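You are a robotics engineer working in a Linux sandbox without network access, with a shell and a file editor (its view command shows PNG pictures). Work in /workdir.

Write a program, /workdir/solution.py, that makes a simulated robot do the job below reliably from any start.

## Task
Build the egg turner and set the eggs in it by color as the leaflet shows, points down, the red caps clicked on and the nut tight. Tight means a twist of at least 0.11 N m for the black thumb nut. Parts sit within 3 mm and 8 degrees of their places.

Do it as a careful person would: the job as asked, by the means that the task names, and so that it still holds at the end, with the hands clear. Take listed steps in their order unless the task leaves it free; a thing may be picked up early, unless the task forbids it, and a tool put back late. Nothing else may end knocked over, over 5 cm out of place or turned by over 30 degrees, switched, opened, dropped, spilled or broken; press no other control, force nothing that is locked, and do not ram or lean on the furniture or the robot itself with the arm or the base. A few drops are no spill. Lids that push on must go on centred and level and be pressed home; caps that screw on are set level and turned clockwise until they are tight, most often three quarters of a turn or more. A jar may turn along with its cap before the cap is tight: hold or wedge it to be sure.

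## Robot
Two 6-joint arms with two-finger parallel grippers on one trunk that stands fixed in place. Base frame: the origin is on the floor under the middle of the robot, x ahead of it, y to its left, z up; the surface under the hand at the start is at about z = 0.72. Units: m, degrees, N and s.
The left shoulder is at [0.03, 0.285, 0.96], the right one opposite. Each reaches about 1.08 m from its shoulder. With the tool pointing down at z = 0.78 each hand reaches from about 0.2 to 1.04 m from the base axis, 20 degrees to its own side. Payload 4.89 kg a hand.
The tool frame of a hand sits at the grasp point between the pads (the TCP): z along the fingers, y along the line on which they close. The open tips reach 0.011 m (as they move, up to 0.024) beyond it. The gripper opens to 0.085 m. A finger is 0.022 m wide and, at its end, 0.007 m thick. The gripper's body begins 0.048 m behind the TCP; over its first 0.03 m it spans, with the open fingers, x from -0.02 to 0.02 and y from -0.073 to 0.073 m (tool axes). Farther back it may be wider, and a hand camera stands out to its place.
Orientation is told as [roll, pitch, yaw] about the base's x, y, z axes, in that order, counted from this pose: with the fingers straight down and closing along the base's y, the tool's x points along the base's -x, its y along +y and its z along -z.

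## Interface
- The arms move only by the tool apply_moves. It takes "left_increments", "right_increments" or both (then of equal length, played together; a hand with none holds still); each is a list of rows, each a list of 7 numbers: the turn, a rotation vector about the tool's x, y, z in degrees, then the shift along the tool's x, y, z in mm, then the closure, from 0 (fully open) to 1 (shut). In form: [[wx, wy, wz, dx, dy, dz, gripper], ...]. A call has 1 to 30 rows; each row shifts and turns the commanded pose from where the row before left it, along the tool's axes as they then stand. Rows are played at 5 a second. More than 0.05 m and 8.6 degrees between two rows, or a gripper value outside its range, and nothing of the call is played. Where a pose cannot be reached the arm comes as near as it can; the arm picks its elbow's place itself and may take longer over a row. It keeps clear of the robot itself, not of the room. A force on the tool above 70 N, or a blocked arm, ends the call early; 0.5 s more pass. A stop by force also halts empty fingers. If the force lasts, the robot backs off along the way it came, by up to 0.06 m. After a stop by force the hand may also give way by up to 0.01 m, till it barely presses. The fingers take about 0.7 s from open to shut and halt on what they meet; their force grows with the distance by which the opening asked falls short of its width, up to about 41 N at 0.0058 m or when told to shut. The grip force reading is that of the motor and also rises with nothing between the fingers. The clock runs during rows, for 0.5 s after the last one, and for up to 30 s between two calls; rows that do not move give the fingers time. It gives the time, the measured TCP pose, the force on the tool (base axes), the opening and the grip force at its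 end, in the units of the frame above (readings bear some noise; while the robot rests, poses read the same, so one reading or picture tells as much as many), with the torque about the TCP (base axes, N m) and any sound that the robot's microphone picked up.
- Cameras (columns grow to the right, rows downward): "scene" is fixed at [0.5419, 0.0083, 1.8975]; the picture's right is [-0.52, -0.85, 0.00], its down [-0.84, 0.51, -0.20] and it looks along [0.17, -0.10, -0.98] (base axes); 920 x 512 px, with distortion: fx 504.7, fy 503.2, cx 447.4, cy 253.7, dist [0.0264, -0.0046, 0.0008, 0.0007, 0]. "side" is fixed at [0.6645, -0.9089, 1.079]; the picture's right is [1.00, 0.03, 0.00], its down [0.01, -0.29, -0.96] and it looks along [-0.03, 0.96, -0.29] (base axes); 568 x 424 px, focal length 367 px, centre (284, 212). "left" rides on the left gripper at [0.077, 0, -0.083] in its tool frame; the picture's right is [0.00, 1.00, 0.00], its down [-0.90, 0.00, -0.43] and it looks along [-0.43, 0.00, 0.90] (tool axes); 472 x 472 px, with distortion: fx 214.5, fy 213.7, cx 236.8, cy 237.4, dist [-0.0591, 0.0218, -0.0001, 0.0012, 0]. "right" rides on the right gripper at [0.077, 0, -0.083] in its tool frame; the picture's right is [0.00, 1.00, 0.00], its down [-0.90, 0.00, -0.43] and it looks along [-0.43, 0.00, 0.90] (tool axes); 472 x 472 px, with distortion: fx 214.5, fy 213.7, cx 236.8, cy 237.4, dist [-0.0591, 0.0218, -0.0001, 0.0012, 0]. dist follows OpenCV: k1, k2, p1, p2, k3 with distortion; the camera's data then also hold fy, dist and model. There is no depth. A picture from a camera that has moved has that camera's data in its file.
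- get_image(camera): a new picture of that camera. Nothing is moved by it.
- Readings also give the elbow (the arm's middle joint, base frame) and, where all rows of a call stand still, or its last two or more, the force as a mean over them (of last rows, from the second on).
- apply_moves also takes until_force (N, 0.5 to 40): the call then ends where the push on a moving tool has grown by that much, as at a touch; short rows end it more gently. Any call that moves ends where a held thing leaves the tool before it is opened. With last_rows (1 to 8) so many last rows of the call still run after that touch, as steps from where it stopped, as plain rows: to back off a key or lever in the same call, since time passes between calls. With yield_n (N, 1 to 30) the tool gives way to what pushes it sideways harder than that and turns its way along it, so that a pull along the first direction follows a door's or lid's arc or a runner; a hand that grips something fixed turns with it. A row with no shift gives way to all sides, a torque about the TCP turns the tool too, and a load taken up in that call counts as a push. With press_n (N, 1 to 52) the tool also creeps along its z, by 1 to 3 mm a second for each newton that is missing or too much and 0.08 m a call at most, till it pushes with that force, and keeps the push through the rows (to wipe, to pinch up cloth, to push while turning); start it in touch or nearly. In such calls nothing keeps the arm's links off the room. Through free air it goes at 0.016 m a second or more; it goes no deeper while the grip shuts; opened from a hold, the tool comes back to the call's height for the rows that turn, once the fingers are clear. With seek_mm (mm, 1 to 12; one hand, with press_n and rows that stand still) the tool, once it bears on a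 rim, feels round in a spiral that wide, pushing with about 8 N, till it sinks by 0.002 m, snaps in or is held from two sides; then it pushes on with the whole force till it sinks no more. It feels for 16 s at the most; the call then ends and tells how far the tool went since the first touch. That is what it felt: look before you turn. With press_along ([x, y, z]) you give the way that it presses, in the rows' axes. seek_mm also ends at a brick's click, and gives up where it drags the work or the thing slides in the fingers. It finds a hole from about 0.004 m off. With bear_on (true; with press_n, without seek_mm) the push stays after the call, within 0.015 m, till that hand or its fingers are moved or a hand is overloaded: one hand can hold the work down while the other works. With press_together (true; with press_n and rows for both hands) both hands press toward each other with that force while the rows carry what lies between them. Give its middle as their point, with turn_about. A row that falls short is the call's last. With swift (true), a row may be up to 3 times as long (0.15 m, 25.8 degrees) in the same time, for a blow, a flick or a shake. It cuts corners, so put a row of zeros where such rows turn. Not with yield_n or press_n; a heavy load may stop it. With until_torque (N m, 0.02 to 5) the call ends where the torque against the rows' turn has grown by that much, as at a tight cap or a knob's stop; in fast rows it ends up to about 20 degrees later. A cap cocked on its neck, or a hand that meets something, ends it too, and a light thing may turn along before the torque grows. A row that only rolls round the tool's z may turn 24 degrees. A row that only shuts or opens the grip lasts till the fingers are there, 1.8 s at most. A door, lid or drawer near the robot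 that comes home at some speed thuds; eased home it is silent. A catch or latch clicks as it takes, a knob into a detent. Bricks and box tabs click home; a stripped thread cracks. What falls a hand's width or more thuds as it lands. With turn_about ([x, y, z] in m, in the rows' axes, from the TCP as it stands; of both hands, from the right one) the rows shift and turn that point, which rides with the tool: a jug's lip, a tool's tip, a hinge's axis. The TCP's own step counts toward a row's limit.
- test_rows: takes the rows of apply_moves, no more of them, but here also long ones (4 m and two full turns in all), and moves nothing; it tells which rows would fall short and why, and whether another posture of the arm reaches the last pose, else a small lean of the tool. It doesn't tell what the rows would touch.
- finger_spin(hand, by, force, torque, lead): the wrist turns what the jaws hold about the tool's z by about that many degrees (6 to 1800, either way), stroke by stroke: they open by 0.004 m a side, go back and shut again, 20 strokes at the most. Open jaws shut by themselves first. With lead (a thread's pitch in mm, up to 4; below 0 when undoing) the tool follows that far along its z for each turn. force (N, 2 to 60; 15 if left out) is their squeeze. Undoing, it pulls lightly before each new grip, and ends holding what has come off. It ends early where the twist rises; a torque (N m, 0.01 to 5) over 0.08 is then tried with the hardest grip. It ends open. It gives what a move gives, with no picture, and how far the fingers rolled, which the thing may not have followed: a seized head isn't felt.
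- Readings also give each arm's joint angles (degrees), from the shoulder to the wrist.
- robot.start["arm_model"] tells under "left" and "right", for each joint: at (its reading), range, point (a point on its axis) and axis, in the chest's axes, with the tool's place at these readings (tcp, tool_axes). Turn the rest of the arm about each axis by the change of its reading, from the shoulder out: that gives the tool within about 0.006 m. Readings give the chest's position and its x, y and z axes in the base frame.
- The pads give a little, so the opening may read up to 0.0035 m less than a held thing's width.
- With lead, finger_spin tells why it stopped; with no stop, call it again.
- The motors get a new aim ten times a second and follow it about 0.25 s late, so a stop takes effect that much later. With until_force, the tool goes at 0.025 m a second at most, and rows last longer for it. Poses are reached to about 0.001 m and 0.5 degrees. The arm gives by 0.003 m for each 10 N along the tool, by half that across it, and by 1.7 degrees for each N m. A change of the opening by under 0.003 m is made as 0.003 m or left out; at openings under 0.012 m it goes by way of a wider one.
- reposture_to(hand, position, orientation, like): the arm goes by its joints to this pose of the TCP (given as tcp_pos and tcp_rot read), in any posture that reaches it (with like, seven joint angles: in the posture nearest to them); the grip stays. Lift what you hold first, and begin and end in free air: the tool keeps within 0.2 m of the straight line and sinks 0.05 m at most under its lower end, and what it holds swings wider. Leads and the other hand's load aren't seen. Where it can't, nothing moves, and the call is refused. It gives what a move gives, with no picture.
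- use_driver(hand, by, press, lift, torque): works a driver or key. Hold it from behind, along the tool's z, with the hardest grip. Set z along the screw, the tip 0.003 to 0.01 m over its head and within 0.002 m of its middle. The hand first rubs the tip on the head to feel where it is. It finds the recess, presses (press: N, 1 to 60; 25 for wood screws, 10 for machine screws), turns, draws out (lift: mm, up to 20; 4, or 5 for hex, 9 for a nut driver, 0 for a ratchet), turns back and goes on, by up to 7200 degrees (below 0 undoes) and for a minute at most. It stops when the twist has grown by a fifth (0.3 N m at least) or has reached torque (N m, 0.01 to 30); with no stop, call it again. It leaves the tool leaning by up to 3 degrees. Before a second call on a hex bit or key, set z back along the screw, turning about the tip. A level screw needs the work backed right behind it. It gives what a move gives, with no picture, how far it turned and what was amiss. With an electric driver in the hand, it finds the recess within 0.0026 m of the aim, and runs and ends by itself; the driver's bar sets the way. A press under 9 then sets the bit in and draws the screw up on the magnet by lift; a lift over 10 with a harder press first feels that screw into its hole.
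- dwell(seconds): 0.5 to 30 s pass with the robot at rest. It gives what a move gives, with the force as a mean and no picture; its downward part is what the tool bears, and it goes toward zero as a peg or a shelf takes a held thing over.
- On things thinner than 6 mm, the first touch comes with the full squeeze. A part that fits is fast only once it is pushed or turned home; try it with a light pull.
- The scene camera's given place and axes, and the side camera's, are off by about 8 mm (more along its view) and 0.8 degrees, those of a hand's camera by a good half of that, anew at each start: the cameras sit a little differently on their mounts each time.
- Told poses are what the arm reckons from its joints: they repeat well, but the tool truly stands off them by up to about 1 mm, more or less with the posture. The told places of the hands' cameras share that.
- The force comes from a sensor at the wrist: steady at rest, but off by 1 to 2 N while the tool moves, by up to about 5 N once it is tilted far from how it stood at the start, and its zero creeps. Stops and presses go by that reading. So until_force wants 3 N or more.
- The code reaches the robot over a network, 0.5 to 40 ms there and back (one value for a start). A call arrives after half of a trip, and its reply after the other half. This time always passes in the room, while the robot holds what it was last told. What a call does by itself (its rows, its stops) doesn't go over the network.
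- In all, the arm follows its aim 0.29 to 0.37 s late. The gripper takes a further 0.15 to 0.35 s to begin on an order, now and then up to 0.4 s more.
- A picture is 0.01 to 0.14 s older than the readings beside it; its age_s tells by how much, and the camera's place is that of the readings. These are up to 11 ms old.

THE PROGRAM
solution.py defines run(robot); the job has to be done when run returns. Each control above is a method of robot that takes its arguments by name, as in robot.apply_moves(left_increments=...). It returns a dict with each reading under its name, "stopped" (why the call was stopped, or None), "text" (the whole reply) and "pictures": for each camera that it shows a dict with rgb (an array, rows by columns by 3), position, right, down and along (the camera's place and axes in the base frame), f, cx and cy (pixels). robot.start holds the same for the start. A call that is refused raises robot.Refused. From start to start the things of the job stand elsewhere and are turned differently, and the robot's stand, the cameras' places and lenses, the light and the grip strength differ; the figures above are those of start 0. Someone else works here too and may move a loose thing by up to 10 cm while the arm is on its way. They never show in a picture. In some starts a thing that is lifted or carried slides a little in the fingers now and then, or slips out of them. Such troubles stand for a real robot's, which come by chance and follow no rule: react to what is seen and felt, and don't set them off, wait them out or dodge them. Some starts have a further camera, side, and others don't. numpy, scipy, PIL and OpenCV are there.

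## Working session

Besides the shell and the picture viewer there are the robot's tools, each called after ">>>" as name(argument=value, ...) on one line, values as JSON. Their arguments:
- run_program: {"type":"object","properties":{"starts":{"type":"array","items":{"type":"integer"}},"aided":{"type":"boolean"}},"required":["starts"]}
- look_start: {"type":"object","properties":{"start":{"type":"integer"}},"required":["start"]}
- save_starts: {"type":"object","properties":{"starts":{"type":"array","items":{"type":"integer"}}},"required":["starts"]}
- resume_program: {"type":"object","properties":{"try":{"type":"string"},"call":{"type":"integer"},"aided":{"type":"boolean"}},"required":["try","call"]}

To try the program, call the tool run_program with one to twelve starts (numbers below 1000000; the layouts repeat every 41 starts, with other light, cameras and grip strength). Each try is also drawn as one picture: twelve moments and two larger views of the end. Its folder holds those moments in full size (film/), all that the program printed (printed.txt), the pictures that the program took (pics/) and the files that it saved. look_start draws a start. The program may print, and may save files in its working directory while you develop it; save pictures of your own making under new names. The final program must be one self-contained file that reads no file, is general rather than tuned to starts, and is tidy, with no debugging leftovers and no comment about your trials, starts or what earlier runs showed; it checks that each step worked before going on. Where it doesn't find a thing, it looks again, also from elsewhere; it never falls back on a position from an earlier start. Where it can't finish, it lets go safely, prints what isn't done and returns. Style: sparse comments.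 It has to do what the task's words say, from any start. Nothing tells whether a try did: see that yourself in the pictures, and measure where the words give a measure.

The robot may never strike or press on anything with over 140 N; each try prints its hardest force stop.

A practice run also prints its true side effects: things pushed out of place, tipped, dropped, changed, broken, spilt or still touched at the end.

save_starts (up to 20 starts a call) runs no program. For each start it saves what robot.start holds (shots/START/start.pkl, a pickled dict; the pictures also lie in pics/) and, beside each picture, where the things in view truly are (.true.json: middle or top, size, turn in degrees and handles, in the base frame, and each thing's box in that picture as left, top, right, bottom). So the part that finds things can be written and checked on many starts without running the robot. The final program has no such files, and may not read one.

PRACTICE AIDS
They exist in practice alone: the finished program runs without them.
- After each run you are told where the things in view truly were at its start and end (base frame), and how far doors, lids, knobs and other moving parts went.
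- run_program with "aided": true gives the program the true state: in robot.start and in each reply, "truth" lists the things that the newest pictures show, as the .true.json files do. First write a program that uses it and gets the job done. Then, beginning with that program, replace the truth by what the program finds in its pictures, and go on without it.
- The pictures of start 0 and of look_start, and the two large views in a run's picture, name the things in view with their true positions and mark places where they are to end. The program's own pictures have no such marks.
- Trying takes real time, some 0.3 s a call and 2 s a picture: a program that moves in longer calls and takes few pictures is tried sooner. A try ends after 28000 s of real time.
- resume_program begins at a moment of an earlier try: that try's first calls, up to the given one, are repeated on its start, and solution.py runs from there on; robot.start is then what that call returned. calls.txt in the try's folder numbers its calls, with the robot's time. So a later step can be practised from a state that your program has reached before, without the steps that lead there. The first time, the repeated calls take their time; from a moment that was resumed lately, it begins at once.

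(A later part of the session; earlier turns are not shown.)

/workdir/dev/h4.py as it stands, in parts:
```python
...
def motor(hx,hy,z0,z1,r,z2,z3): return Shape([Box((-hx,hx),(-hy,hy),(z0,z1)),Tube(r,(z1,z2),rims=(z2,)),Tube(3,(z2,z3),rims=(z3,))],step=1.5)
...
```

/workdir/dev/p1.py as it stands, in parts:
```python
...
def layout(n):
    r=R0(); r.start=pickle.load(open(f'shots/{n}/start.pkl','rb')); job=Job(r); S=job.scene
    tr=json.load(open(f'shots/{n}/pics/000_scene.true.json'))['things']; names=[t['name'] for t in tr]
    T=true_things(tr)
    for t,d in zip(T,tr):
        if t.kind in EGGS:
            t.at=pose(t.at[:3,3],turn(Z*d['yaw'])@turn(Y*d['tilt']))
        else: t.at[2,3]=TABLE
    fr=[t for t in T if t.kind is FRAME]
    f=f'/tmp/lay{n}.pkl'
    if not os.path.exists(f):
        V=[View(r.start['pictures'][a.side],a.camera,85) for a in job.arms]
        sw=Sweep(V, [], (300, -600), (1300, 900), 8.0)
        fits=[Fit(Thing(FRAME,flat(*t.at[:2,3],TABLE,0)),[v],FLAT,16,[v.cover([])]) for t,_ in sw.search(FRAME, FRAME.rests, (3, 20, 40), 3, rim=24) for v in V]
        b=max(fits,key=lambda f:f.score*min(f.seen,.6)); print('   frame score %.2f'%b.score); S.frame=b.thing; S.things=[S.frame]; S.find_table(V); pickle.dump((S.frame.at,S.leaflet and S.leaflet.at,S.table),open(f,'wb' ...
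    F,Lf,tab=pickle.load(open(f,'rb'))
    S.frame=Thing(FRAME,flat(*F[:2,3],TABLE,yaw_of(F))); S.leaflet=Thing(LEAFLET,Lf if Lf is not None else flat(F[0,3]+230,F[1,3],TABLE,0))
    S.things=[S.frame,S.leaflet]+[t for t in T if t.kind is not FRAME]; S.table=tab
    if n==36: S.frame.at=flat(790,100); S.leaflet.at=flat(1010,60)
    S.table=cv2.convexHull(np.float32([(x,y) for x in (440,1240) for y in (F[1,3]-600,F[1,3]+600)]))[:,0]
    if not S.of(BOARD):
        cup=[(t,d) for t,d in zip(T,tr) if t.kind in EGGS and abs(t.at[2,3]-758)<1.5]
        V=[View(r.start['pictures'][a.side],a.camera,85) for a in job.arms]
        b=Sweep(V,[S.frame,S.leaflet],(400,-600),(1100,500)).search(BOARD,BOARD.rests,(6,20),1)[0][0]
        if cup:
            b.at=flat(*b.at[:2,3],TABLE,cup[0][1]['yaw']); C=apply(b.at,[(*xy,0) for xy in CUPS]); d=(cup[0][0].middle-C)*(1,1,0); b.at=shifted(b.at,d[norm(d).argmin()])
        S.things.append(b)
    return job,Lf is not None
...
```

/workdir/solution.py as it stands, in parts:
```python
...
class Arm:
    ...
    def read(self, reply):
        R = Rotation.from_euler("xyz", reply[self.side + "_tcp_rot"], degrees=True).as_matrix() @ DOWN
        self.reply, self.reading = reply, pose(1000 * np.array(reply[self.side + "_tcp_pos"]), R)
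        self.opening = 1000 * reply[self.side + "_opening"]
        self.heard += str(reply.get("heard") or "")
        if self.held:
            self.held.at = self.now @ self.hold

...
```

```bash
cd /workdir; sed -i 's/for x in (440,1240) for y/for x in (S.frame.at[0,3]-350,S.frame.at[0,3]+450) for y/' dev/p1.py; (timeout 550 python3 dev/p1.py "range(0,40,2)" > /tmp/pa.txt 2>&1 &  timeout 550 python3 dev/p1.py "range(1,40,2)" > /tmp/pb.txt 2>&1; wait); cat /tmp/pa.txt /tmp/pb.txt | cut -c1-200
```

```text
0 [799.  -5.]  | L L L | m R13/13 b L8/8 | c R4/4 R8/8 R26/26 | n R | e R8/8 R R R R R t7
2 [794.  99.]  R45/62> | R L L | m L b L | c R13/13 R19/19 R26/26 | n R4/4 | e R26/26 R8/8 R13/13 R R R t14
4 [785.   4.]  L42/31> R42/42> | L L L | m R b L13/13 | c R R8/8 R13/13 | n R | e R4/4 R R R R R t8
6 [688. 112.]  R55/19> | L L L>L | m R b L | c L L L | n R | e R4/4 R R R R R t10
8 [785. 101.]  | L L L | m R b L | c L8/8 L13/13 R26/26 | n R | e L L13/13 L R R R t7
10 [694. 103.]  L6/56> | L L L | m R b L | c L L8/8 R13/13 | n R | e R4/4 R R R R R t11
12 [694. 113.]  | L L L | m L b L | c L L L8/8 | n R | e R4/4 R R R R R t7
14 [746. 102.]  L11/32> | L L L | m R b L | c L L8/8 R19/19 | n R | e R13/13 R R R R R t8
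16 [791. 102.]  R24/50> | L L L>L | m L b L | c R8/8 R19/19 R26/26 | n R | e R26/26 R8/8 R13/13 R R R t11
18 [691.  98.]  | L L R | m R13/13 b L | c L R R8/8 | n R | e R4/4 R R R R R t8
20 [638. 253.]  | L L L | m R b L | c L L L | n R | e L L L L L L t7
22 [790.  -1.]  R33/52> | R L L | m R b L4/4 | c R R8/8 R13/13 | n R | e R4/4 R R R R R4/4 t7
24 [638. 349.]  | L L L | m L8/8 b L | c L L L | n L | e L L L L L L t8
26 [790.  97.]  R34/65> | L L L | m R b L | c L13/13 L13/13 R26/26 | n R | e L L13/13 L R R R t8
28 [639. 351.]  | L L L | m L b L | c L L L | n L | e L L L L L L t5
30 [792.  92.]  | L L L | m L4/4 b L | c L13/13 L19/19 R26/26 | n R | e R19/19 R4/4 R8/8 R19/19 R R t9
32 [791.  99.]  R48/33> | R L L | m L8/8 b L | c L19/19 L13/13 R26/26 | n R | e L R8/8 L R R R t10
34 [690. 155.]  | L L L | m L b L | c L L L4/4 | n R | e R13/13 R R R R R t7
36 [790. 100.]  | L L13/13 L13/13 | m R b L | c L13/13 L13/13 L26/26 | n R | e L13/13 L13/13 L R19/19 R R t8
38 [792.  97.]  | L L L | m R b L | c L8/8 L13/13 R26/26 | n R | e L8/8 L8/8 L R R R t8
1 [788.  -4.]  L30/51> | L L L | m R b L4/4 | c L13/13 R8/8 R13/13 | n R | e R4/4 R R R R R t8
3 [745.  55.]  R23/68> | L L L | m R13/13 b L | c L L13/13 R13/13 | n R | e R4/4 R R R R R t8
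5 [683. 101.]  | L L L | m R b L | c L L L | n R | e R R R R R R t8
7 [742.  50.]  L18/64> | L L L | m R b L | c L8/8 R4/4 R13/13 | n R | e R4/4 R R R R R t9
9 [789. 103.]  | L L L | m R b L | c L8/8 L19/19 L26/26 | n R | e L13/13 R8/8 L R R R t7
11 [691. 102.]  | L L R | m R b L | c L R R26/26 | n R | e R4/4 R R R R R t9
13 [693.  44.]  L55/26> | L L L | m R b L | c L4/4 R R | n R | e R R R R R R t8
15 [793.  46.]  | L L L | m R b L | c L8/8 R13/13 L13/13 | n R | e R13/13 R R4/4 R R R t9
17 [836.  54.]  | L L L>L | m R8/8 b L13/13 | c R13/13 R26/26 R26/26 | n R4/4 | e L R8/8 L R R4/4 R t10
19 [794.  98.]  R6/50> R0/30> | L L L>L | m R b L | c L4/4 L8/8 L26/26 | n R4/4 | e L L19/19 L R R R t16
21 [788.   1.]  R18/66> | R L L | m R13/13 b L | c R R8/8 R13/13 | n R | e R4/4 R R R R R t7
23 [742.  57.]  | L L L>L | m R b L | c L8/8 L8/8 R13/13 | n R | e R4/4 R R R R R t8
25 [787.  11.]  R54/29> R54/59> | L L L | m R b L | c R R13/13 R26/26 | n R | e R8/8 R R R R R t9
27 [693. 146.]  | L L L | m R b L | c L L8/8 L8/8 | n L | e L L L L L L t7
29 [735.  95.]  R42/40> | L L L | m R b L | c R R8/8 R19/19 | n R | e R8/8 R R R R R t10
31 [637. 246.]  L36/27> | L L L | m L4/4 b L | c L L L | n L | e L L L L L L t8
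33 [795. 104.]  | L L L | m L4/4 b L | c L8/8 R19/19 R26/26 | n R4/4 | e L8/8 L13/13 L R R4/4 R t8
35 [738.  43.]  | L L L4/4 | m R8/8 b L | c L R R8/8 | n R | e R4/4 R R R R R t9
37 [788. 102.]  R60/36> | L L L | m L b L | c L13/13 L13/13 R26/26 | n R | e L L8/8 L R R R t10
39 [648. 352.]  L54/58> | L L>L L>L | m L b L | c L L L | n L | e L L L L L L t9
```

```bash
cd /workdir; cat src/*.py > solution.py; cp solution.py dev/final_037.py; python3 -c "import ast;ast.parse(open('solution.py').read())"; awk 'length>120' solution.py | wc -l; grep -n "open(\|pickle\|truth" solution.py; md5sum solution.py
```

```text
0
8609b2dabffa635bccfc282329fbe414  solution.py
```

>>> run_program(starts=[621,632,634,645,654,655,660,672,679,690,708,718])

```text
start 621: the program ran to its end; ended at 894 s after 356 calls; force stops 0; side effects: none; picture: runs/037_start621/film.png
truly, at the start (base frame, m): yellow egg cradle middle [0.776, 0.293, 0.752], turned -91.0 degrees; yellow egg cradle middle [0.797, 0.387, 0.752], turned 89.0 degrees; yellow egg cradle middle [0.604, 0.453, 0.752], turned -88.0 degrees; turner motor middle [0.885, -0.224, 0.758], turned -81.0 degrees; blue link bar middle [0.799, 0.563, 0.731], turned 167.0 degrees; brown setting egg middle [0.784, -0.18, 0.748], turned 155.0 degrees; brown setting egg middle [0.622, -0.451, 0.741], turned -51.0 degrees; blue setting egg middle [0.592, -0.14, 0.758], turned -86.0 degrees; blue setting egg middle [0.793, -0.261, 0.748], turned 36.0 degrees; white setting egg middle [0.667, -0.135, 0.758], turned -86.0 degrees; white setting egg middle [0.597, -0.214, 0.758], turned -86.0 degrees; red pin cap middle [0.859, 0.081, 0.728], turned 14.0 degrees; red pin cap middle [0.85, 0.044, 0.728],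 turned 131.0 degrees; red pin cap middle [0.837, -0.022, 0.728], turned 32.0 degrees; black thumb nut middle [0.9, -0.348, 0.727], turned -52.0 degrees; six-cup egg board middle [0.634, -0.212, 0.732], turned -86.0 degrees
truly, at the end (base frame, m): yellow egg cradle middle [0.691, 0.135, 0.772], turned -90.0 degrees; yellow egg cradle middle [0.691, 0.205, 0.772], turned -90.0 degrees; yellow egg cradle middle [0.691, 0.066, 0.772], turned -90.0 degrees; turner motor middle [0.766, -0.005, 0.766], turned -91.0 degrees; blue link bar middle [0.766, 0.099, 0.797], turned 90.0 degrees; brown setting egg middle [0.654, 0.206, 0.763], turned -174.0 degrees; brown setting egg middle [0.728, 0.205, 0.763], turned -44.0 degrees; blue setting egg middle [0.728, 0.135, 0.763], turned -116.0 degrees; blue setting egg middle [0.654, 0.136, 0.763], turned 65.0 degrees; white setting egg middle [0.654, 0.066, 0.763], turned -71.0 degrees; white setting egg middle [0.728, 0.065, 0.763], turned -71.0 degrees; red pin cap middle [0.766, 0.135, 0.802], turned 22.0 degrees; red pin cap middle [0.766, 0.065, 0.802], turned 128.0 degrees; red pin cap middle [0.766, 0.205, 0.802], turned 43.0 degrees; black thumb nut middle [0.766, -0.005, 0.801], turned 126.0 degrees; long white divider middle [0.72, -0.759, 0.75], turned 0.0 degrees
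the egg turner is built and loaded

start 632: the program ran to its end; ended at 994 s after 360 calls; force stops 0; side effects: none; picture: runs/037_start632/film.png
truly, at the start (base frame, m): yellow egg cradle middle [0.661, 0.254, 0.752], turned 95.0 degrees; yellow egg cradle middle [0.918, 0.356, 0.752], turned -100.0 degrees; yellow egg cradle middle [0.844, 0.442, 0.752], turned 94.0 degrees; turner motor middle [0.867, -0.478, 0.758], turned 17.0 degrees; blue link bar middle [0.882, 0.555, 0.731], turned -159.0 degrees; brown setting egg middle [0.853, -0.245, 0.758], turned -90.0 degrees; brown setting egg middle [0.579, -0.266, 0.748], turned -54.0 degrees; blue setting egg middle [0.677, -0.08, 0.748], turned -139.0 degrees; blue setting egg middle [0.853, -0.32, 0.758], turned -90.0 degrees; white setting egg middle [0.853, -0.17, 0.758], turned -90.0 degrees; white setting egg middle [0.679, -0.186, 0.748], turned 162.0 degrees; red pin cap middle [0.994, -0.095, 0.728], turned 77.0 degrees; red pin cap middle [0.93, -0.153, 0.728], turned 2.0 degrees; red pin cap middle [0.939, -0.243, 0.728], turned 162.0 degrees; black thumb nut middle [0.871, -0.405, 0.727], turned 2.0 degrees; six-cup egg board middle [0.815, -0.245, 0.732], turned -90.0 degrees
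truly, at the end (base frame, m): yellow egg cradle middle [0.84, 0.085, 0.772], turned -90.0 degrees; yellow egg cradle middle [0.84, 0.015, 0.772], turned -90.0 degrees; yellow egg cradle middle [0.841, 0.155, 0.772], turned -90.0 degrees; turner motor middle [0.915, -0.055, 0.766], turned 90.0 degrees; blue link bar middle [0.915, 0.05, 0.797], turned 90.0 degrees; brown setting egg middle [0.804, 0.155, 0.763], turned -90.0 degrees; brown setting egg middle [0.878, 0.155, 0.763], turned -10.0 degrees; blue setting egg middle [0.877, 0.085, 0.763], turned -139.0 degrees; blue setting egg middle [0.803, 0.085, 0.763], turned -60.0 degrees; white setting egg middle [0.803, 0.015, 0.763], turned -75.0 degrees; white setting egg middle [0.877, 0.015, 0.763], turned 162.0 degrees; red pin cap middle [0.916, 0.156, 0.802], turned 109.0 degrees; red pin cap middle [0.915, 0.015, 0.802], turned 45.0 degrees; red pin cap middle [0.915, 0.085, 0.802], turned -144.0 degrees; black thumb nut middle [0.915, -0.055, 0.801], turned -171.0 degrees
cap 3: the fingers missed the cap
the egg turner is built and loaded

start 634: the program ran to its end; ended at 1045 s after 403 calls; force stops 0; side effects: none; picture: runs/037_start634/film.png
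truly, at the start (base frame, m): yellow egg cradle middle [0.763, 0.318, 0.752], turned 92.0 degrees; yellow egg cradle middle [0.823, 0.387, 0.752], turned -90.0 degrees; yellow egg cradle middle [0.806, 0.466, 0.752], turned -90.0 degrees; turner motor middle [0.695, -0.394, 0.758], turned 144.0 degrees; blue link bar middle [0.787, 0.572, 0.731], turned -174.0 degrees; brown setting egg middle [0.804, -0.211, 0.758], turned -88.0 degrees; brown setting egg middle [0.625, -0.265, 0.748], turned 24.0 degrees; blue setting egg middle [0.726, -0.138, 0.758], turned -88.0 degrees; blue setting egg middle [0.806, -0.286, 0.758], turned -88.0 degrees; white setting egg middle [0.917, -0.05, 0.741], turned 49.0 degrees; white setting egg middle [0.563, -0.057, 0.748], turned -150.0 degrees; red pin cap middle [0.914, 0.068, 0.728], turned -71.0 degrees; red pin cap middle [0.917, 0.032, 0.728], turned 9.0 degrees; red pin cap middle [0.902, -0.146, 0.728], turned 161.0 degrees; black thumb nut middle [0.994, -0.318, 0.727], turned 80.0 degrees; egg turner frame middle [0.79, 0.1, 0.751], turned -90.0 degrees
truly, at the end (base frame, m): yellow egg cradle middle [0.79, 0.206, 0.772], turned -90.0 degrees; yellow egg cradle middle [0.79, 0.136, 0.772], turned -90.0 degrees; yellow egg cradle middle [0.789, 0.065, 0.772], turned -90.0 degrees; turner motor middle [0.865, -0.004, 0.766], turned 90.0 degrees; blue link bar middle [0.864, 0.1, 0.797], turned 90.0 degrees; brown setting egg middle [0.753, 0.206, 0.763], turned -58.0 degrees; brown setting egg middle [0.827, 0.205, 0.763], turned 54.0 degrees; blue setting egg middle [0.827, 0.135, 0.763], turned -12.0 degrees; blue setting egg middle [0.753, 0.136, 0.763], turned -58.0 degrees; white setting egg middle [0.826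, 0.066, 0.763], turned 93.0 degrees; white setting egg middle [0.752, 0.066, 0.763], turned -151.0 degrees; red pin cap middle [0.864, 0.065, 0.802], turned -145.0 degrees; red pin cap middle [0.865, 0.206, 0.802], turned 23.0 degrees; red pin cap middle [0.865, 0.135, 0.802], turned 143.0 degrees; black thumb nut middle [0.865, -0.004, 0.801], turned 82.0 degrees
back white egg: the fingers met something over the white egg
link bar: the fingers missed the link bar
cap 2: the hand had to come again for the cap
back blue egg: the blue egg slipped out
the egg turner is built and loaded

start 645: the program ran to its end; ended at 839 s after 302 calls; force stops 0; side effects: none; picture: runs/037_start645/film.png
truly, at the start (base frame, m): yellow egg cradle middle [0.721, 0.308, 0.752], turned -85.0 degrees; yellow egg cradle middle [0.819, 0.382, 0.752], turned -89.0 degrees; yellow egg cradle middle [0.746, 0.475, 0.752], turned -72.0 degrees; turner motor middle [0.593, -0.259, 0.758], turned 37.0 degrees; blue link bar middle [0.902, 0.602, 0.731], turned -154.0 degrees; brown setting egg middle [0.799, -0.183, 0.758], turned -89.0 degrees; brown setting egg middle [0.725, -0.259, 0.758], turned -89.0 degrees; blue setting egg middle [0.622, -0.102, 0.748], turned -151.0 degrees; blue setting egg middle [1.013, -0.209, 0.748], turned 80.0 degrees; white setting egg middle [0.798, -0.108, 0.758], turned -89.0 degrees; white setting egg middle [0.724, -0.184, 0.758], turned -89.0 degrees; red pin cap middle [0.946, 0.019, 0.728], turned 95.0 degrees; red pin cap middle [0.869, -0.103, 0.728], turned -86.0 degrees; red pin cap middle [0.905, -0.194, 0.728], turned 42.0 degrees; black thumb nut middle [0.725, -0.355, 0.727], turned 73.0 degrees; egg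 turner frame middle [0.79, 0.1, 0.751], turned -90.0 degrees
truly, at the end (base frame, m): yellow egg cradle middle [0.788, 0.066, 0.772], turned -90.0 degrees; yellow egg cradle middle [0.789, 0.206, 0.772], turned -90.0 degrees; yellow egg cradle middle [0.789, 0.136, 0.772], turned -90.0 degrees; turner motor middle [0.863, -0.004, 0.766], turned 89.0 degrees; blue link bar middle [0.863, 0.101, 0.797], turned 90.0 degrees; brown setting egg middle [0.826, 0.206, 0.763], turned -60.0 degrees; brown setting egg middle [0.752, 0.206, 0.763], turned -59.0 degrees; blue setting egg middle [0.826, 0.136, 0.763], turned -136.0 degrees; blue setting egg middle [0.752, 0.136, 0.763], turned 96.0 degrees; white setting egg middle [0.751, 0.066, 0.763], turned -75.0 degrees; white setting egg middle [0.825, 0.066, 0.763], turned -74.0 degrees; red pin cap middle [0.864, 0.136, 0.802], turned 34.0 degrees; red pin cap middle [0.863, 0.066, 0.802], turned -135.0 degrees; red pin cap middle [0.864, 0.206, 0.802], turned 58.0 degrees; black thumb nut middle [0.863, -0.004, 0.801], turned 85.0 degrees
the egg turner is built and loaded

start 654: the program ran to its end; ended at 919 s after 341 calls; force stops 0; side effects: none; picture: runs/037_start654/film.png
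truly, at the start (base frame, m): yellow egg cradle middle [0.585, 0.569, 0.752], turned 111.0 degrees; yellow egg cradle middle [0.781, 0.421, 0.752], turned 6.0 degrees; yellow egg cradle middle [0.797, 0.67, 0.752], turned -108.0 degrees; turner motor middle [0.432, -0.058, 0.758], turned 65.0 degrees; blue link bar middle [0.817, 0.838, 0.731], turned -31.0 degrees; brown setting egg middle [0.715, 0.067, 0.748], turned -117.0 degrees; brown setting egg middle [0.359, 0.116, 0.748], turned -41.0 degrees; blue setting egg middle [0.571, 0.176, 0.742], turned -91.0 degrees; blue setting egg middle [0.649, -0.022, 0.758], turned -88.0 degrees; white setting egg middle [0.721, 0.141, 0.748], turned 168.0 degrees; white setting egg middle [0.572, 0.05, 0.758], turned -88.0 degrees; red pin cap middle [0.81, 0.199, 0.728], turned -27.0 degrees; red pin cap middle [0.802, 0.274, 0.728], turned -101.0 degrees; red pin cap middle [0.771, 0.217, 0.728], turned -165.0 degrees; black thumb nut middle [0.67, -0.145, 0.727], turned -108.0 degrees; six-cup egg board middle [0.609, 0.052, 0.732], turned -88.0 degrees
truly, at the end (base frame, m): yellow egg cradle middle [0.639, 0.456, 0.772], turned -90.0 degrees; yellow egg cradle middle [0.64, 0.385, 0.772], turned -90.0 degrees; yellow egg cradle middle [0.64, 0.315, 0.772], turned -90.0 degrees; turner motor middle [0.715, 0.245, 0.766], turned 91.0 degrees; blue link bar middle [0.714, 0.35, 0.797], turned -89.0 degrees; brown setting egg middle [0.676, 0.456, 0.763], turned -27.0 degrees; brown setting egg middle [0.602, 0.456, 0.763], turned 5.0 degrees; blue setting egg middle [0.677, 0.385, 0.763], turned 119.0 degrees; blue setting egg middle [0.603, 0.385, 0.763], turned -58.0 degrees; white setting egg middle [0.677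, 0.316, 0.763], turned -177.0 degrees; white setting egg middle [0.603, 0.315, 0.763], turned -58.0 degrees; red pin cap middle [0.715, 0.385, 0.802], turned -19.0 degrees; red pin cap middle [0.715, 0.316, 0.802], turned -104.0 degrees; red pin cap middle [0.714, 0.456, 0.802], turned -153.0 degrees; black thumb nut middle [0.715, 0.245, 0.801], turned 170.0 degrees; long white divider middle [0.67, -0.551, 0.75], turned 0.0 degrees
cradle 3: the hand had to come again for the cradle
the egg turner is built and loaded

start 655: the program ran to its end; ended at 965 s after 344 calls; force stops 0; side effects: none; picture: runs/037_start655/film.png
truly, at the start (base frame, m): yellow egg cradle middle [0.705, 0.285, 0.752], turned -97.0 degrees; yellow egg cradle middle [0.888, 0.082, 0.752], turned -7.0 degrees; yellow egg cradle middle [0.774, 0.359, 0.752], turned -89.0 degrees; turner motor middle [0.686, -0.408, 0.758], turned 30.0 degrees; blue link bar middle [0.778, 0.48, 0.731], turned 32.0 degrees; brown setting egg middle [0.823, -0.223, 0.748], turned -177.0 degrees; brown setting egg middle [0.678, -0.32, 0.758], turned -90.0 degrees; blue setting egg middle [0.54, -0.018, 0.748], turned -113.0 degrees; blue setting egg middle [0.757, -0.405, 0.748], turned 55.0 degrees; white setting egg middle [0.753, -0.17, 0.758], turned -90.0 degrees; white setting egg middle [0.579, -0.257, 0.748], turned 0.0 degrees; red pin cap middle [0.896, -0.084, 0.728], turned -71.0 degrees; red pin cap middle [0.854, -0.148, 0.728], turned -28.0 degrees; red pin cap middle [0.906, -0.137, 0.728], turned -83.0 degrees; black thumb nut middle [0.833, -0.41, 0.727], turned 138.0 degrees; six-cup egg board middle [0.715, -0.245, 0.732], turned -90.0 degrees
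truly, at the end (base frame, m): yellow egg cradle middle [0.741, 0.014, 0.772], turned -90.0 degrees; yellow egg cradle middle [0.742, 0.154, 0.772], turned -90.0 degrees; yellow egg cradle middle [0.741, 0.084, 0.772], turned -90.0 degrees; turner motor middle [0.817, -0.056, 0.766], turned 89.0 degrees; blue link bar middle [0.816, 0.049, 0.797], turned -90.0 degrees; brown setting egg middle [0.705, 0.153, 0.763], turned -147.0 degrees; brown setting egg middle [0.779, 0.154, 0.763], turned -59.0 degrees; blue setting egg middle [0.778, 0.084, 0.763], turned -128.0 degrees; blue setting egg middle [0.704, 0.084, 0.763], turned 98.0 degrees; white setting egg middle [0.778, 0.014, 0.763], turned -75.0 degrees; white setting egg middle [0.704, 0.014, 0.763], turned 15.0 degrees; red pin cap middle [0.816, 0.084, 0.802], turned -56.0 degrees; red pin cap middle [0.816, 0.014, 0.802], turned -9.0 degrees; red pin cap middle [0.817, 0.154, 0.802], turned -68.0 degrees; black thumb nut middle [0.817, -0.056, 0.801], turned 163.0 degrees
the egg turner is built and loaded

start 660: the program ran to its end; ended at 907 s after 356 calls; force stops 0; side effects: none; picture: runs/037_start660/film.png
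truly, at the start (base frame, m): yellow egg cradle middle [0.79, 0.191, 0.752], turned -89.0 degrees; yellow egg cradle middle [0.719, 0.283, 0.752], turned -89.0 degrees; yellow egg cradle middle [0.766, 0.354, 0.752], turned -91.0 degrees; turner motor middle [0.537, -0.312, 0.758], turned -56.0 degrees; blue link bar middle [1.019, 0.349, 0.731], turned -10.0 degrees; brown setting egg middle [0.803, -0.295, 0.758], turned -90.0 degrees; brown setting egg middle [0.61, -0.399, 0.748], turned 124.0 degrees; blue setting egg middle [0.558, -0.155, 0.741], turned 11.0 degrees; blue setting egg middle [0.741, -0.466, 0.741], turned 105.0 degrees; white setting egg middle [0.877, -0.224, 0.748], turned -176.0 degrees; white setting egg middle [0.728, -0.295, 0.758], turned -90.0 degrees; red pin cap middle [0.954, -0.098, 0.728], turned -13.0 degrees; red pin cap middle [0.919, -0.155, 0.728], turned -67.0 degrees; red pin cap middle [0.97, -0.236, 0.728], turned -95.0 degrees; black thumb nut middle [0.792, -0.494, 0.727], turned 38.0 degrees; six-cup egg board middle [0.765, -0.295, 0.732], turned -90.0 degrees
truly, at the end (base frame, m): yellow egg cradle middle [0.79, 0.035, 0.772], turned -90.0 degrees; yellow egg cradle middle [0.79, 0.105, 0.772], turned -90.0 degrees; yellow egg cradle middle [0.791, -0.034, 0.772], turned -90.0 degrees; turner motor middle [0.865, -0.104, 0.766], turned -91.0 degrees; blue link bar middle [0.865, 0.0, 0.797], turned -90.0 degrees; brown setting egg middle [0.827, 0.105, 0.763], turned -46.0 degrees; brown setting egg middle [0.753, 0.106, 0.763], turned 169.0 degrees; blue setting egg middle [0.827, 0.036, 0.763], turned -57.0 degrees; blue setting egg middle [0.753, 0.035, 0.763], turned -177.0 degrees; white setting egg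 middle [0.828, -0.034, 0.763], turned -161.0 degrees; white setting egg middle [0.754, -0.034, 0.763], turned -76.0 degrees; red pin cap middle [0.865, 0.105, 0.802], turned -16.0 degrees; red pin cap middle [0.866, -0.034, 0.802], turned -52.0 degrees; red pin cap middle [0.865, 0.036, 0.802], turned -81.0 degrees; black thumb nut middle [0.865, -0.104, 0.801], turned 51.0 degrees
the egg turner is built and loaded

start 672: the program ran to its end; ended at 995 s after 372 calls; force stops 0; side effects: none; picture: runs/037_start672/film.png
truly, at the start (base frame, m): yellow egg cradle middle [0.856, 0.294, 0.752], turned -97.0 degrees; yellow egg cradle middle [0.751, 0.381, 0.752], turned -100.0 degrees; yellow egg cradle middle [0.953, 0.475, 0.752], turned 99.0 degrees; turner motor middle [0.596, -0.254, 0.758], turned 140.0 degrees; blue link bar middle [0.872, 0.578, 0.731], turned 164.0 degrees; brown setting egg middle [0.803, -0.195, 0.758], turned -90.0 degrees; brown setting egg middle [0.734, -0.377, 0.748], turned -96.0 degrees; blue setting egg middle [0.568, -0.098, 0.748], turned -3.0 degrees; blue setting egg middle [0.859, -0.423, 0.741], turned 27.0 degrees; white setting egg middle [0.803, -0.12, 0.758], turned -90.0 degrees; white setting egg middle [0.728, -0.195, 0.758], turned -90.0 degrees; red pin cap middle [0.931, -0.069, 0.728], turned 6.0 degrees; red pin cap middle [0.865, -0.184, 0.728], turned -59.0 degrees; red pin cap middle [0.911, -0.109, 0.728], turned -100.0 degrees; black thumb nut middle [0.905, -0.367, 0.727], turned -63.0 degrees; egg turner frame middle [0.79, 0.1, 0.751], turned -90.0 degrees
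truly, at the end (base frame, m): yellow egg cradle middle [0.79, 0.135, 0.772], turned -90.0 degrees; yellow egg cradle middle [0.789, 0.065, 0.772], turned -90.0 degrees; yellow egg cradle middle [0.79, 0.205, 0.772], turned -90.0 degrees; turner motor middle [0.865, -0.005, 0.766], turned 90.0 degrees; blue link bar middle [0.864, 0.1, 0.797], turned 90.0 degrees; brown setting egg middle [0.827, 0.205, 0.763], turned -165.0 degrees; brown setting egg middle [0.753, 0.205, 0.763], turned -51.0 degrees; blue setting egg middle [0.827, 0.135, 0.763], turned -3.0 degrees; blue setting egg middle [0.753, 0.135, 0.763], turned 23.0 degrees; white setting egg middle [0.826, 0.065, 0.763], turned -90.0 degrees; white setting egg middle [0.752, 0.065, 0.763], turned -75.0 degrees; red pin cap middle [0.865, 0.135, 0.802], turned 27.0 degrees; red pin cap middle [0.865, 0.205, 0.802], turned -124.0 degrees; red pin cap middle [0.864, 0.065, 0.802], turned -89.0 degrees; black thumb nut middle [0.865, -0.005, 0.801], turned -44.0 degrees
cradle 2: the cradle wasn't where it had been
the egg turner is built and loaded

start 679: the program ran to its end; ended at 932 s after 343 calls; force stops 0; side effects: none; picture: runs/037_start679/film.png
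truly, at the start (base frame, m): yellow egg cradle middle [0.776, 0.246, 0.752], turned -95.0 degrees; yellow egg cradle middle [0.79, 0.348, 0.752], turned 89.0 degrees; yellow egg cradle middle [0.657, 0.428, 0.752], turned -93.0 degrees; turner motor middle [0.535, -0.44, 0.758], turned -112.0 degrees; blue link bar middle [0.726, 0.543, 0.731], turned 9.0 degrees; brown setting egg middle [0.905, -0.262, 0.748], turned 14.0 degrees; brown setting egg middle [0.67, -0.343, 0.758], turned -91.0 degrees; blue setting egg middle [0.672, -0.193, 0.758], turned -91.0 degrees; blue setting egg middle [0.745, -0.344, 0.758], turned -91.0 degrees; white setting egg middle [0.826, -0.145, 0.748], turned -31.0 degrees; white setting egg middle [0.671, -0.268, 0.758], turned -91.0 degrees; red pin cap middle [0.903, 0.01, 0.728], turned 94.0 degrees; red pin cap middle [0.885, -0.038, 0.728], turned 7.0 degrees; red pin cap middle [0.814, -0.201, 0.728], turned 94.0 degrees; black thumb nut middle [0.921, -0.383, 0.727], turned -103.0 degrees; egg turner frame middle [0.74, 0.05, 0.751], turned -90.0 degrees
truly, at the end (base frame, m): yellow egg cradle middle [0.741, 0.016, 0.772], turned -90.0 degrees; yellow egg cradle middle [0.741, 0.155, 0.772], turned -90.0 degrees; yellow egg cradle middle [0.74, 0.086, 0.772], turned -90.0 degrees; turner motor middle [0.816, -0.055, 0.766], turned -91.0 degrees; blue link bar middle [0.815, 0.05, 0.797], turned -90.0 degrees; brown setting egg middle [0.704, 0.155, 0.763], turned 44.0 degrees; brown setting egg middle [0.778, 0.155, 0.763], turned -30.0 degrees; blue setting egg middle [0.777, 0.086, 0.763], turned -30.0 degrees; blue setting egg middle [0.703, 0.086, 0.763], turned -45.0 degrees; white setting egg middle [0.778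, 0.016, 0.763], turned 28.0 degrees; white setting egg middle [0.704, 0.016, 0.763], turned -61.0 degrees; red pin cap middle [0.816, 0.015, 0.802], turned 80.0 degrees; red pin cap middle [0.815, 0.086, 0.802], turned -53.0 degrees; red pin cap middle [0.816, 0.155, 0.802], turned 127.0 degrees; black thumb nut middle [0.816, -0.055, 0.801], turned -91.0 degrees
cradle 2: the cradle slipped out
the egg turner is built and loaded

start 690: the program ran to its end; ended at 812 s after 306 calls; force stops 0; side effects: none; picture: runs/037_start690/film.png
truly, at the start (base frame, m): yellow egg cradle middle [0.729, 0.352, 0.752], turned 76.0 degrees; yellow egg cradle middle [0.642, 0.443, 0.752], turned -87.0 degrees; yellow egg cradle middle [0.619, 0.513, 0.752], turned -88.0 degrees; turner motor middle [0.495, -0.378, 0.758], turned 151.0 degrees; blue link bar middle [0.661, 0.606, 0.731], turned -167.0 degrees; brown setting egg middle [0.933, -0.128, 0.748], turned -29.0 degrees; brown setting egg middle [0.619, -0.213, 0.758], turned -84.0 degrees; blue setting egg middle [0.604, -0.064, 0.758], turned -84.0 degrees; blue setting egg middle [0.811, -0.207, 0.748], turned 170.0 degrees; white setting egg middle [0.795, -0.1, 0.748], turned -39.0 degrees; white setting egg middle [0.611, -0.138, 0.758], turned -84.0 degrees; red pin cap middle [0.87, -0.006, 0.728], turned 139.0 degrees; red pin cap middle [0.764, -0.024, 0.728], turned -83.0 degrees; red pin cap middle [0.824, -0.014, 0.728], turned 159.0 degrees; black thumb nut middle [0.7, -0.333, 0.727], turned -119.0 degrees; egg turner frame middle [0.69, 0.15, 0.751], turned -90.0 degrees
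truly, at the end (base frame, m): yellow egg cradle middle [0.69, 0.255, 0.772], turned -90.0 degrees; yellow egg cradle middle [0.69, 0.116, 0.772], turned -90.0 degrees; yellow egg cradle middle [0.69, 0.186, 0.772], turned -90.0 degrees; turner motor middle [0.766, 0.045, 0.766], turned -90.0 degrees; blue link bar middle [0.765, 0.151, 0.797], turned 90.0 degrees; brown setting egg middle [0.727, 0.255, 0.763], turned -29.0 degrees; brown setting egg middle [0.653, 0.255, 0.763], turned -54.0 degrees; blue setting egg middle [0.727, 0.186, 0.763], turned -69.0 degrees; blue setting egg middle [0.653, 0.185, 0.763], turned -159.0 degrees; white setting egg middle [0.727, 0.116, 0.763], turned -25.0 degrees; white setting egg middle [0.653, 0.116, 0.763], turned -70.0 degrees; red pin cap middle [0.765, 0.255, 0.802], turned 155.0 degrees; red pin cap middle [0.765, 0.116, 0.802], turned -67.0 degrees; red pin cap middle [0.765, 0.186, 0.802], turned 173.0 degrees; black thumb nut middle [0.766, 0.045, 0.801], turned -93.0 degrees; long white divider middle [0.72, -0.709, 0.75], turned 0.0 degrees
the egg turner is built and loaded

start 708: the program ran to its end; ended at 816 s after 305 calls; force stops 0; side effects: none; picture: runs/037_start708/film.png
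truly, at the start (base frame, m): yellow egg cradle middle [0.591, 0.312, 0.752], turned 85.0 degrees; yellow egg cradle middle [0.844, 0.191, 0.752], turned 3.0 degrees; yellow egg cradle middle [0.579, 0.429, 0.752], turned -64.0 degrees; turner motor middle [0.907, -0.237, 0.758], turned 178.0 degrees; blue link bar middle [0.79, 0.544, 0.731], turned 129.0 degrees; brown setting egg middle [0.726, -0.225, 0.758], turned -92.0 degrees; brown setting egg middle [0.567, -0.251, 0.748], turned -102.0 degrees; blue setting egg middle [0.554, 0.026, 0.748], turned 91.0 degrees; blue setting egg middle [0.724, -0.3, 0.758], turned -92.0 degrees; white setting egg middle [0.728, -0.15, 0.758], turned -92.0 degrees; white setting egg middle [0.651, -0.222, 0.758], turned -92.0 degrees; red pin cap middle [0.849, 0.034, 0.728], turned -69.0 degrees; red pin cap middle [0.776, -0.079, 0.728], turned 123.0 degrees; red pin cap middle [0.858, -0.103, 0.728], turned 70.0 degrees; black thumb nut middle [0.665, -0.366, 0.727], turned -177.0 degrees; egg turner frame middle [0.69, 0.1, 0.751], turned -90.0 degrees
truly, at the end (base frame, m): yellow egg cradle middle [0.69, 0.205, 0.772], turned -90.0 degrees; yellow egg cradle middle [0.689, 0.136, 0.772], turned -90.0 degrees; yellow egg cradle middle [0.69, 0.066, 0.772], turned -90.0 degrees; turner motor middle [0.766, -0.005, 0.766], turned -91.0 degrees; blue link bar middle [0.765, 0.1, 0.797], turned 90.0 degrees; brown setting egg middle [0.653, 0.205, 0.763], turned -76.0 degrees; brown setting egg middle [0.727, 0.205, 0.763], turned -57.0 degrees; blue setting egg middle [0.726, 0.136, 0.763], turned 91.0 degrees; blue setting egg middle [0.652, 0.136, 0.763], turned -59.0 degrees; white setting egg middle [0.727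, 0.066, 0.763], turned -77.0 degrees; white setting egg middle [0.653, 0.066, 0.763], turned -47.0 degrees; red pin cap middle [0.765, 0.066, 0.802], turned -68.0 degrees; red pin cap middle [0.764, 0.136, 0.802], turned 139.0 degrees; red pin cap middle [0.765, 0.205, 0.802], turned 92.0 degrees; black thumb nut middle [0.766, -0.005, 0.801], turned -152.0 degrees; long white divider middle [0.72, -0.759, 0.75], turned 0.0 degrees
the egg turner is built and loaded

start 718: the program ran to its end; ended at 886 s after 330 calls; force stops 0; side effects: none; picture: runs/037_start718/film.png
truly, at the start (base frame, m): yellow egg cradle middle [0.795, 0.244, 0.752], turned 88.0 degrees; yellow egg cradle middle [0.584, 0.054, 0.752], turned 157.0 degrees; yellow egg cradle middle [0.861, 0.346, 0.752], turned -83.0 degrees; turner motor middle [1.004, -0.361, 0.758], turned -150.0 degrees; blue link bar middle [0.905, 0.47, 0.731], turned 145.0 degrees; brown setting egg middle [0.802, -0.295, 0.758], turned -90.0 degrees; brown setting egg middle [0.559, -0.312, 0.748], turned -138.0 degrees; blue setting egg middle [0.633, -0.191, 0.748], turned -101.0 degrees; blue setting egg middle [0.928, -0.448, 0.748], turned -2.0 degrees; white setting egg middle [0.782, -0.164, 0.741], turned 131.0 degrees; white setting egg middle [0.727, -0.295, 0.758], turned -90.0 degrees; red pin cap middle [0.948, -0.162, 0.728], turned -140.0 degrees; red pin cap middle [0.896, -0.193, 0.728], turned -65.0 degrees; red pin cap middle [1.009, -0.238, 0.728], turned -135.0 degrees; black thumb nut middle [0.738, -0.492, 0.727], turned -177.0 degrees; six-cup egg board middle [0.765, -0.295, 0.732], turned -90.0 degrees
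truly, at the end (base frame, m): yellow egg cradle middle [0.79, 0.105, 0.772], turned -90.0 degrees; yellow egg cradle middle [0.789, -0.034, 0.772], turned -90.0 degrees; yellow egg cradle middle [0.79, 0.036, 0.772], turned -90.0 degrees; turner motor middle [0.865, -0.105, 0.766], turned -90.0 degrees; blue link bar middle [0.865, 0.0, 0.797], turned 90.0 degrees; brown setting egg middle [0.753, 0.105, 0.763], turned -60.0 degrees; brown setting egg middle [0.827, 0.105, 0.763], turned -124.0 degrees; blue setting egg middle [0.827, 0.036, 0.763], turned -86.0 degrees; blue setting egg middle [0.753, 0.036, 0.763], turned 29.0 degrees; white setting egg middle [0.826, -0.034, 0.763], turned 129.0 degrees; white setting egg middle [0.752, -0.034, 0.763], turned -76.0 degrees; red pin cap middle [0.865, 0.035, 0.802], turned -127.0 degrees; red pin cap middle [0.864, -0.034, 0.802], turned -37.0 degrees; red pin cap middle [0.865, 0.105, 0.802], turned -116.0 degrees; black thumb nut middle [0.865, -0.105, 0.801], turned -136.0 degrees
the egg turner is built and loaded
```

```bash
cd /workdir; md5sum solution.py dev/final_037.py runs/037_start718/solution.py; cat src/*.py | md5sum; grep -n "#" solution.py; echo; grep -niE "trial|earlier run|start [0-9]|debug|todo" solution.py; head -24 solution.py; for d in runs/037_start*; do echo "$d: $(tr '\n' ';' < $d/printed.txt) spins=$(grep -c finger_spin $d/calls.txt)"; done
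```

```text
8609b2dabffa635bccfc282329fbe414  solution.py
8609b2dabffa635bccfc282329fbe414  dev/final_037.py
8609b2dabffa635bccfc282329fbe414  runs/037_start718/solution.py
8609b2dabffa635bccfc282329fbe414  -
16:# ---------------------------------------------------------------- geometry
295:# ---------------------------------------------------------------- the things
410:# ---------------------------------------------------------------- pictures
414:# Against the table's wood: log red/green, log blue/green, their spread, and the range of log brightness.
731:# ---------------------------------------------------------------- arms
887:# ---------------------------------------------------------------- what is on the table
889:# Per kind: how many there are, the heights at which it is looked for, and the least score of a true match.
1195:# ---------------------------------------------------------------- planning
1253:# Good enough to get a thing out of an awkward place, but not to fit it.
1526:# ---------------------------------------------------------------- the job
1595:    # ------------------------------------------------------------ getting about
1633:    # ------------------------------------------------------------ looking
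1730:    # ------------------------------------------------------------ taking things
1807:    # ------------------------------------------------------------ putting them down
1956:    # ------------------------------------------------------------ making fast
2003:    # ------------------------------------------------------------ the steps

"""Builds the egg turner as its leaflet shows and sets the eggs in it. Lengths are in mm, angles in degrees."""
import collections
import functools
import heapq
import itertools

import cv2
import numpy as np
from scipy import linalg, ndimage
from scipy.spatial.transform import Rotation

TABLE = 720.0
X, Y, Z = np.eye(3)


# ---------------------------------------------------------------- geometry

def norm(v):
    return np.linalg.norm(v, axis=-1)


def unit(v):
    v = np.asarray(v, float)
    return v / np.maximum(norm(v), 1e-12)[..., None]
runs/037_start621: the egg turner is built and loaded; spins=3
runs/037_start632: cap 3: the fingers missed the cap;the egg turner is built and loaded; spins=3
runs/037_start634: back white egg: the fingers met something over the white egg;link bar: the fingers missed the link bar;cap 2: the hand had to come again for the cap;back blue egg: the blue egg slipped out;the egg turner is built and loaded; spins=3
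runs/037_start645: the egg turner is built and loaded; spins=3
runs/037_start654: cradle 3: the hand had to come again for the cradle;the egg turner is built and loaded; spins=3
runs/037_start655: the egg turner is built and loaded; spins=3
runs/037_start660: the egg turner is built and loaded; spins=3
runs/037_start672: cradle 2: the cradle wasn't where it had been;the egg turner is built and loaded; spins=3
runs/037_start679: cradle 2: the cradle slipped out;the egg turner is built and loaded; spins=3
runs/037_start690: the egg turner is built and loaded; spins=3
runs/037_start708: the egg turner is built and loaded; spins=3
runs/037_start718: the egg turner is built and loaded; spins=3
```

View /workdir/runs/037_start634/film.png

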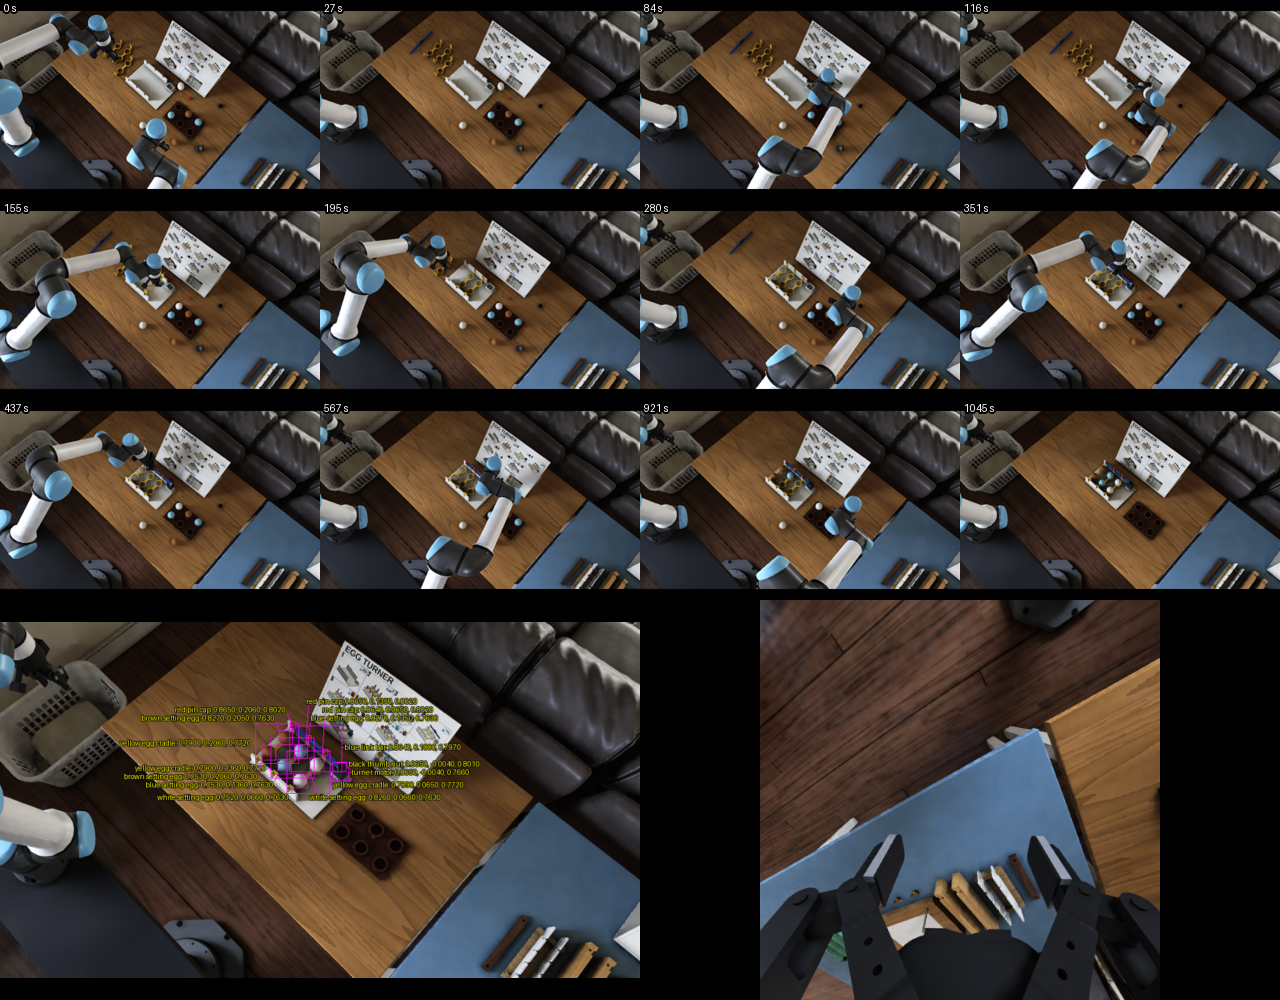

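View /workdir/runs/037_start679/film.png

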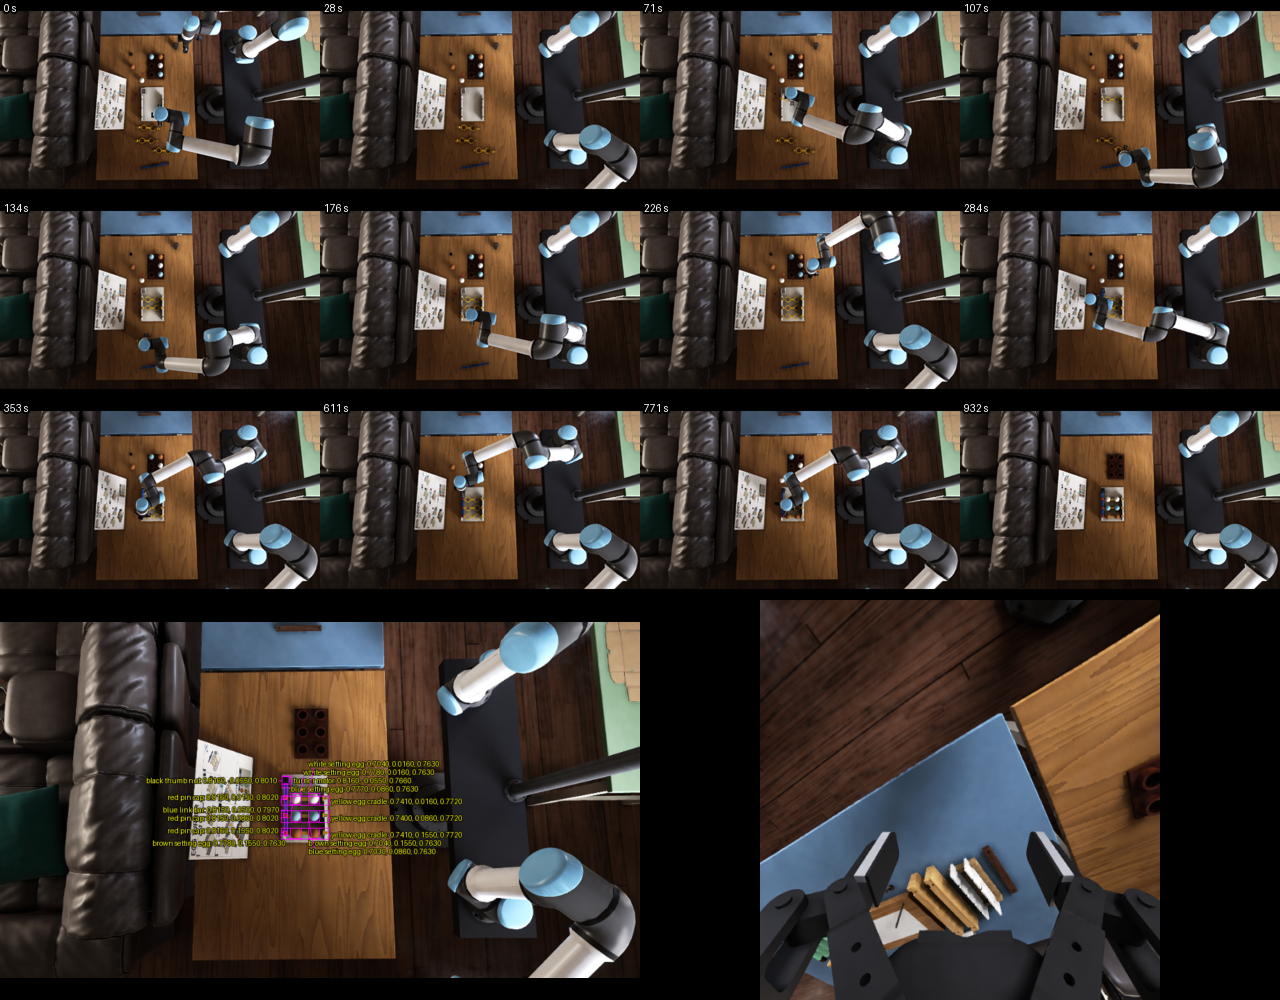

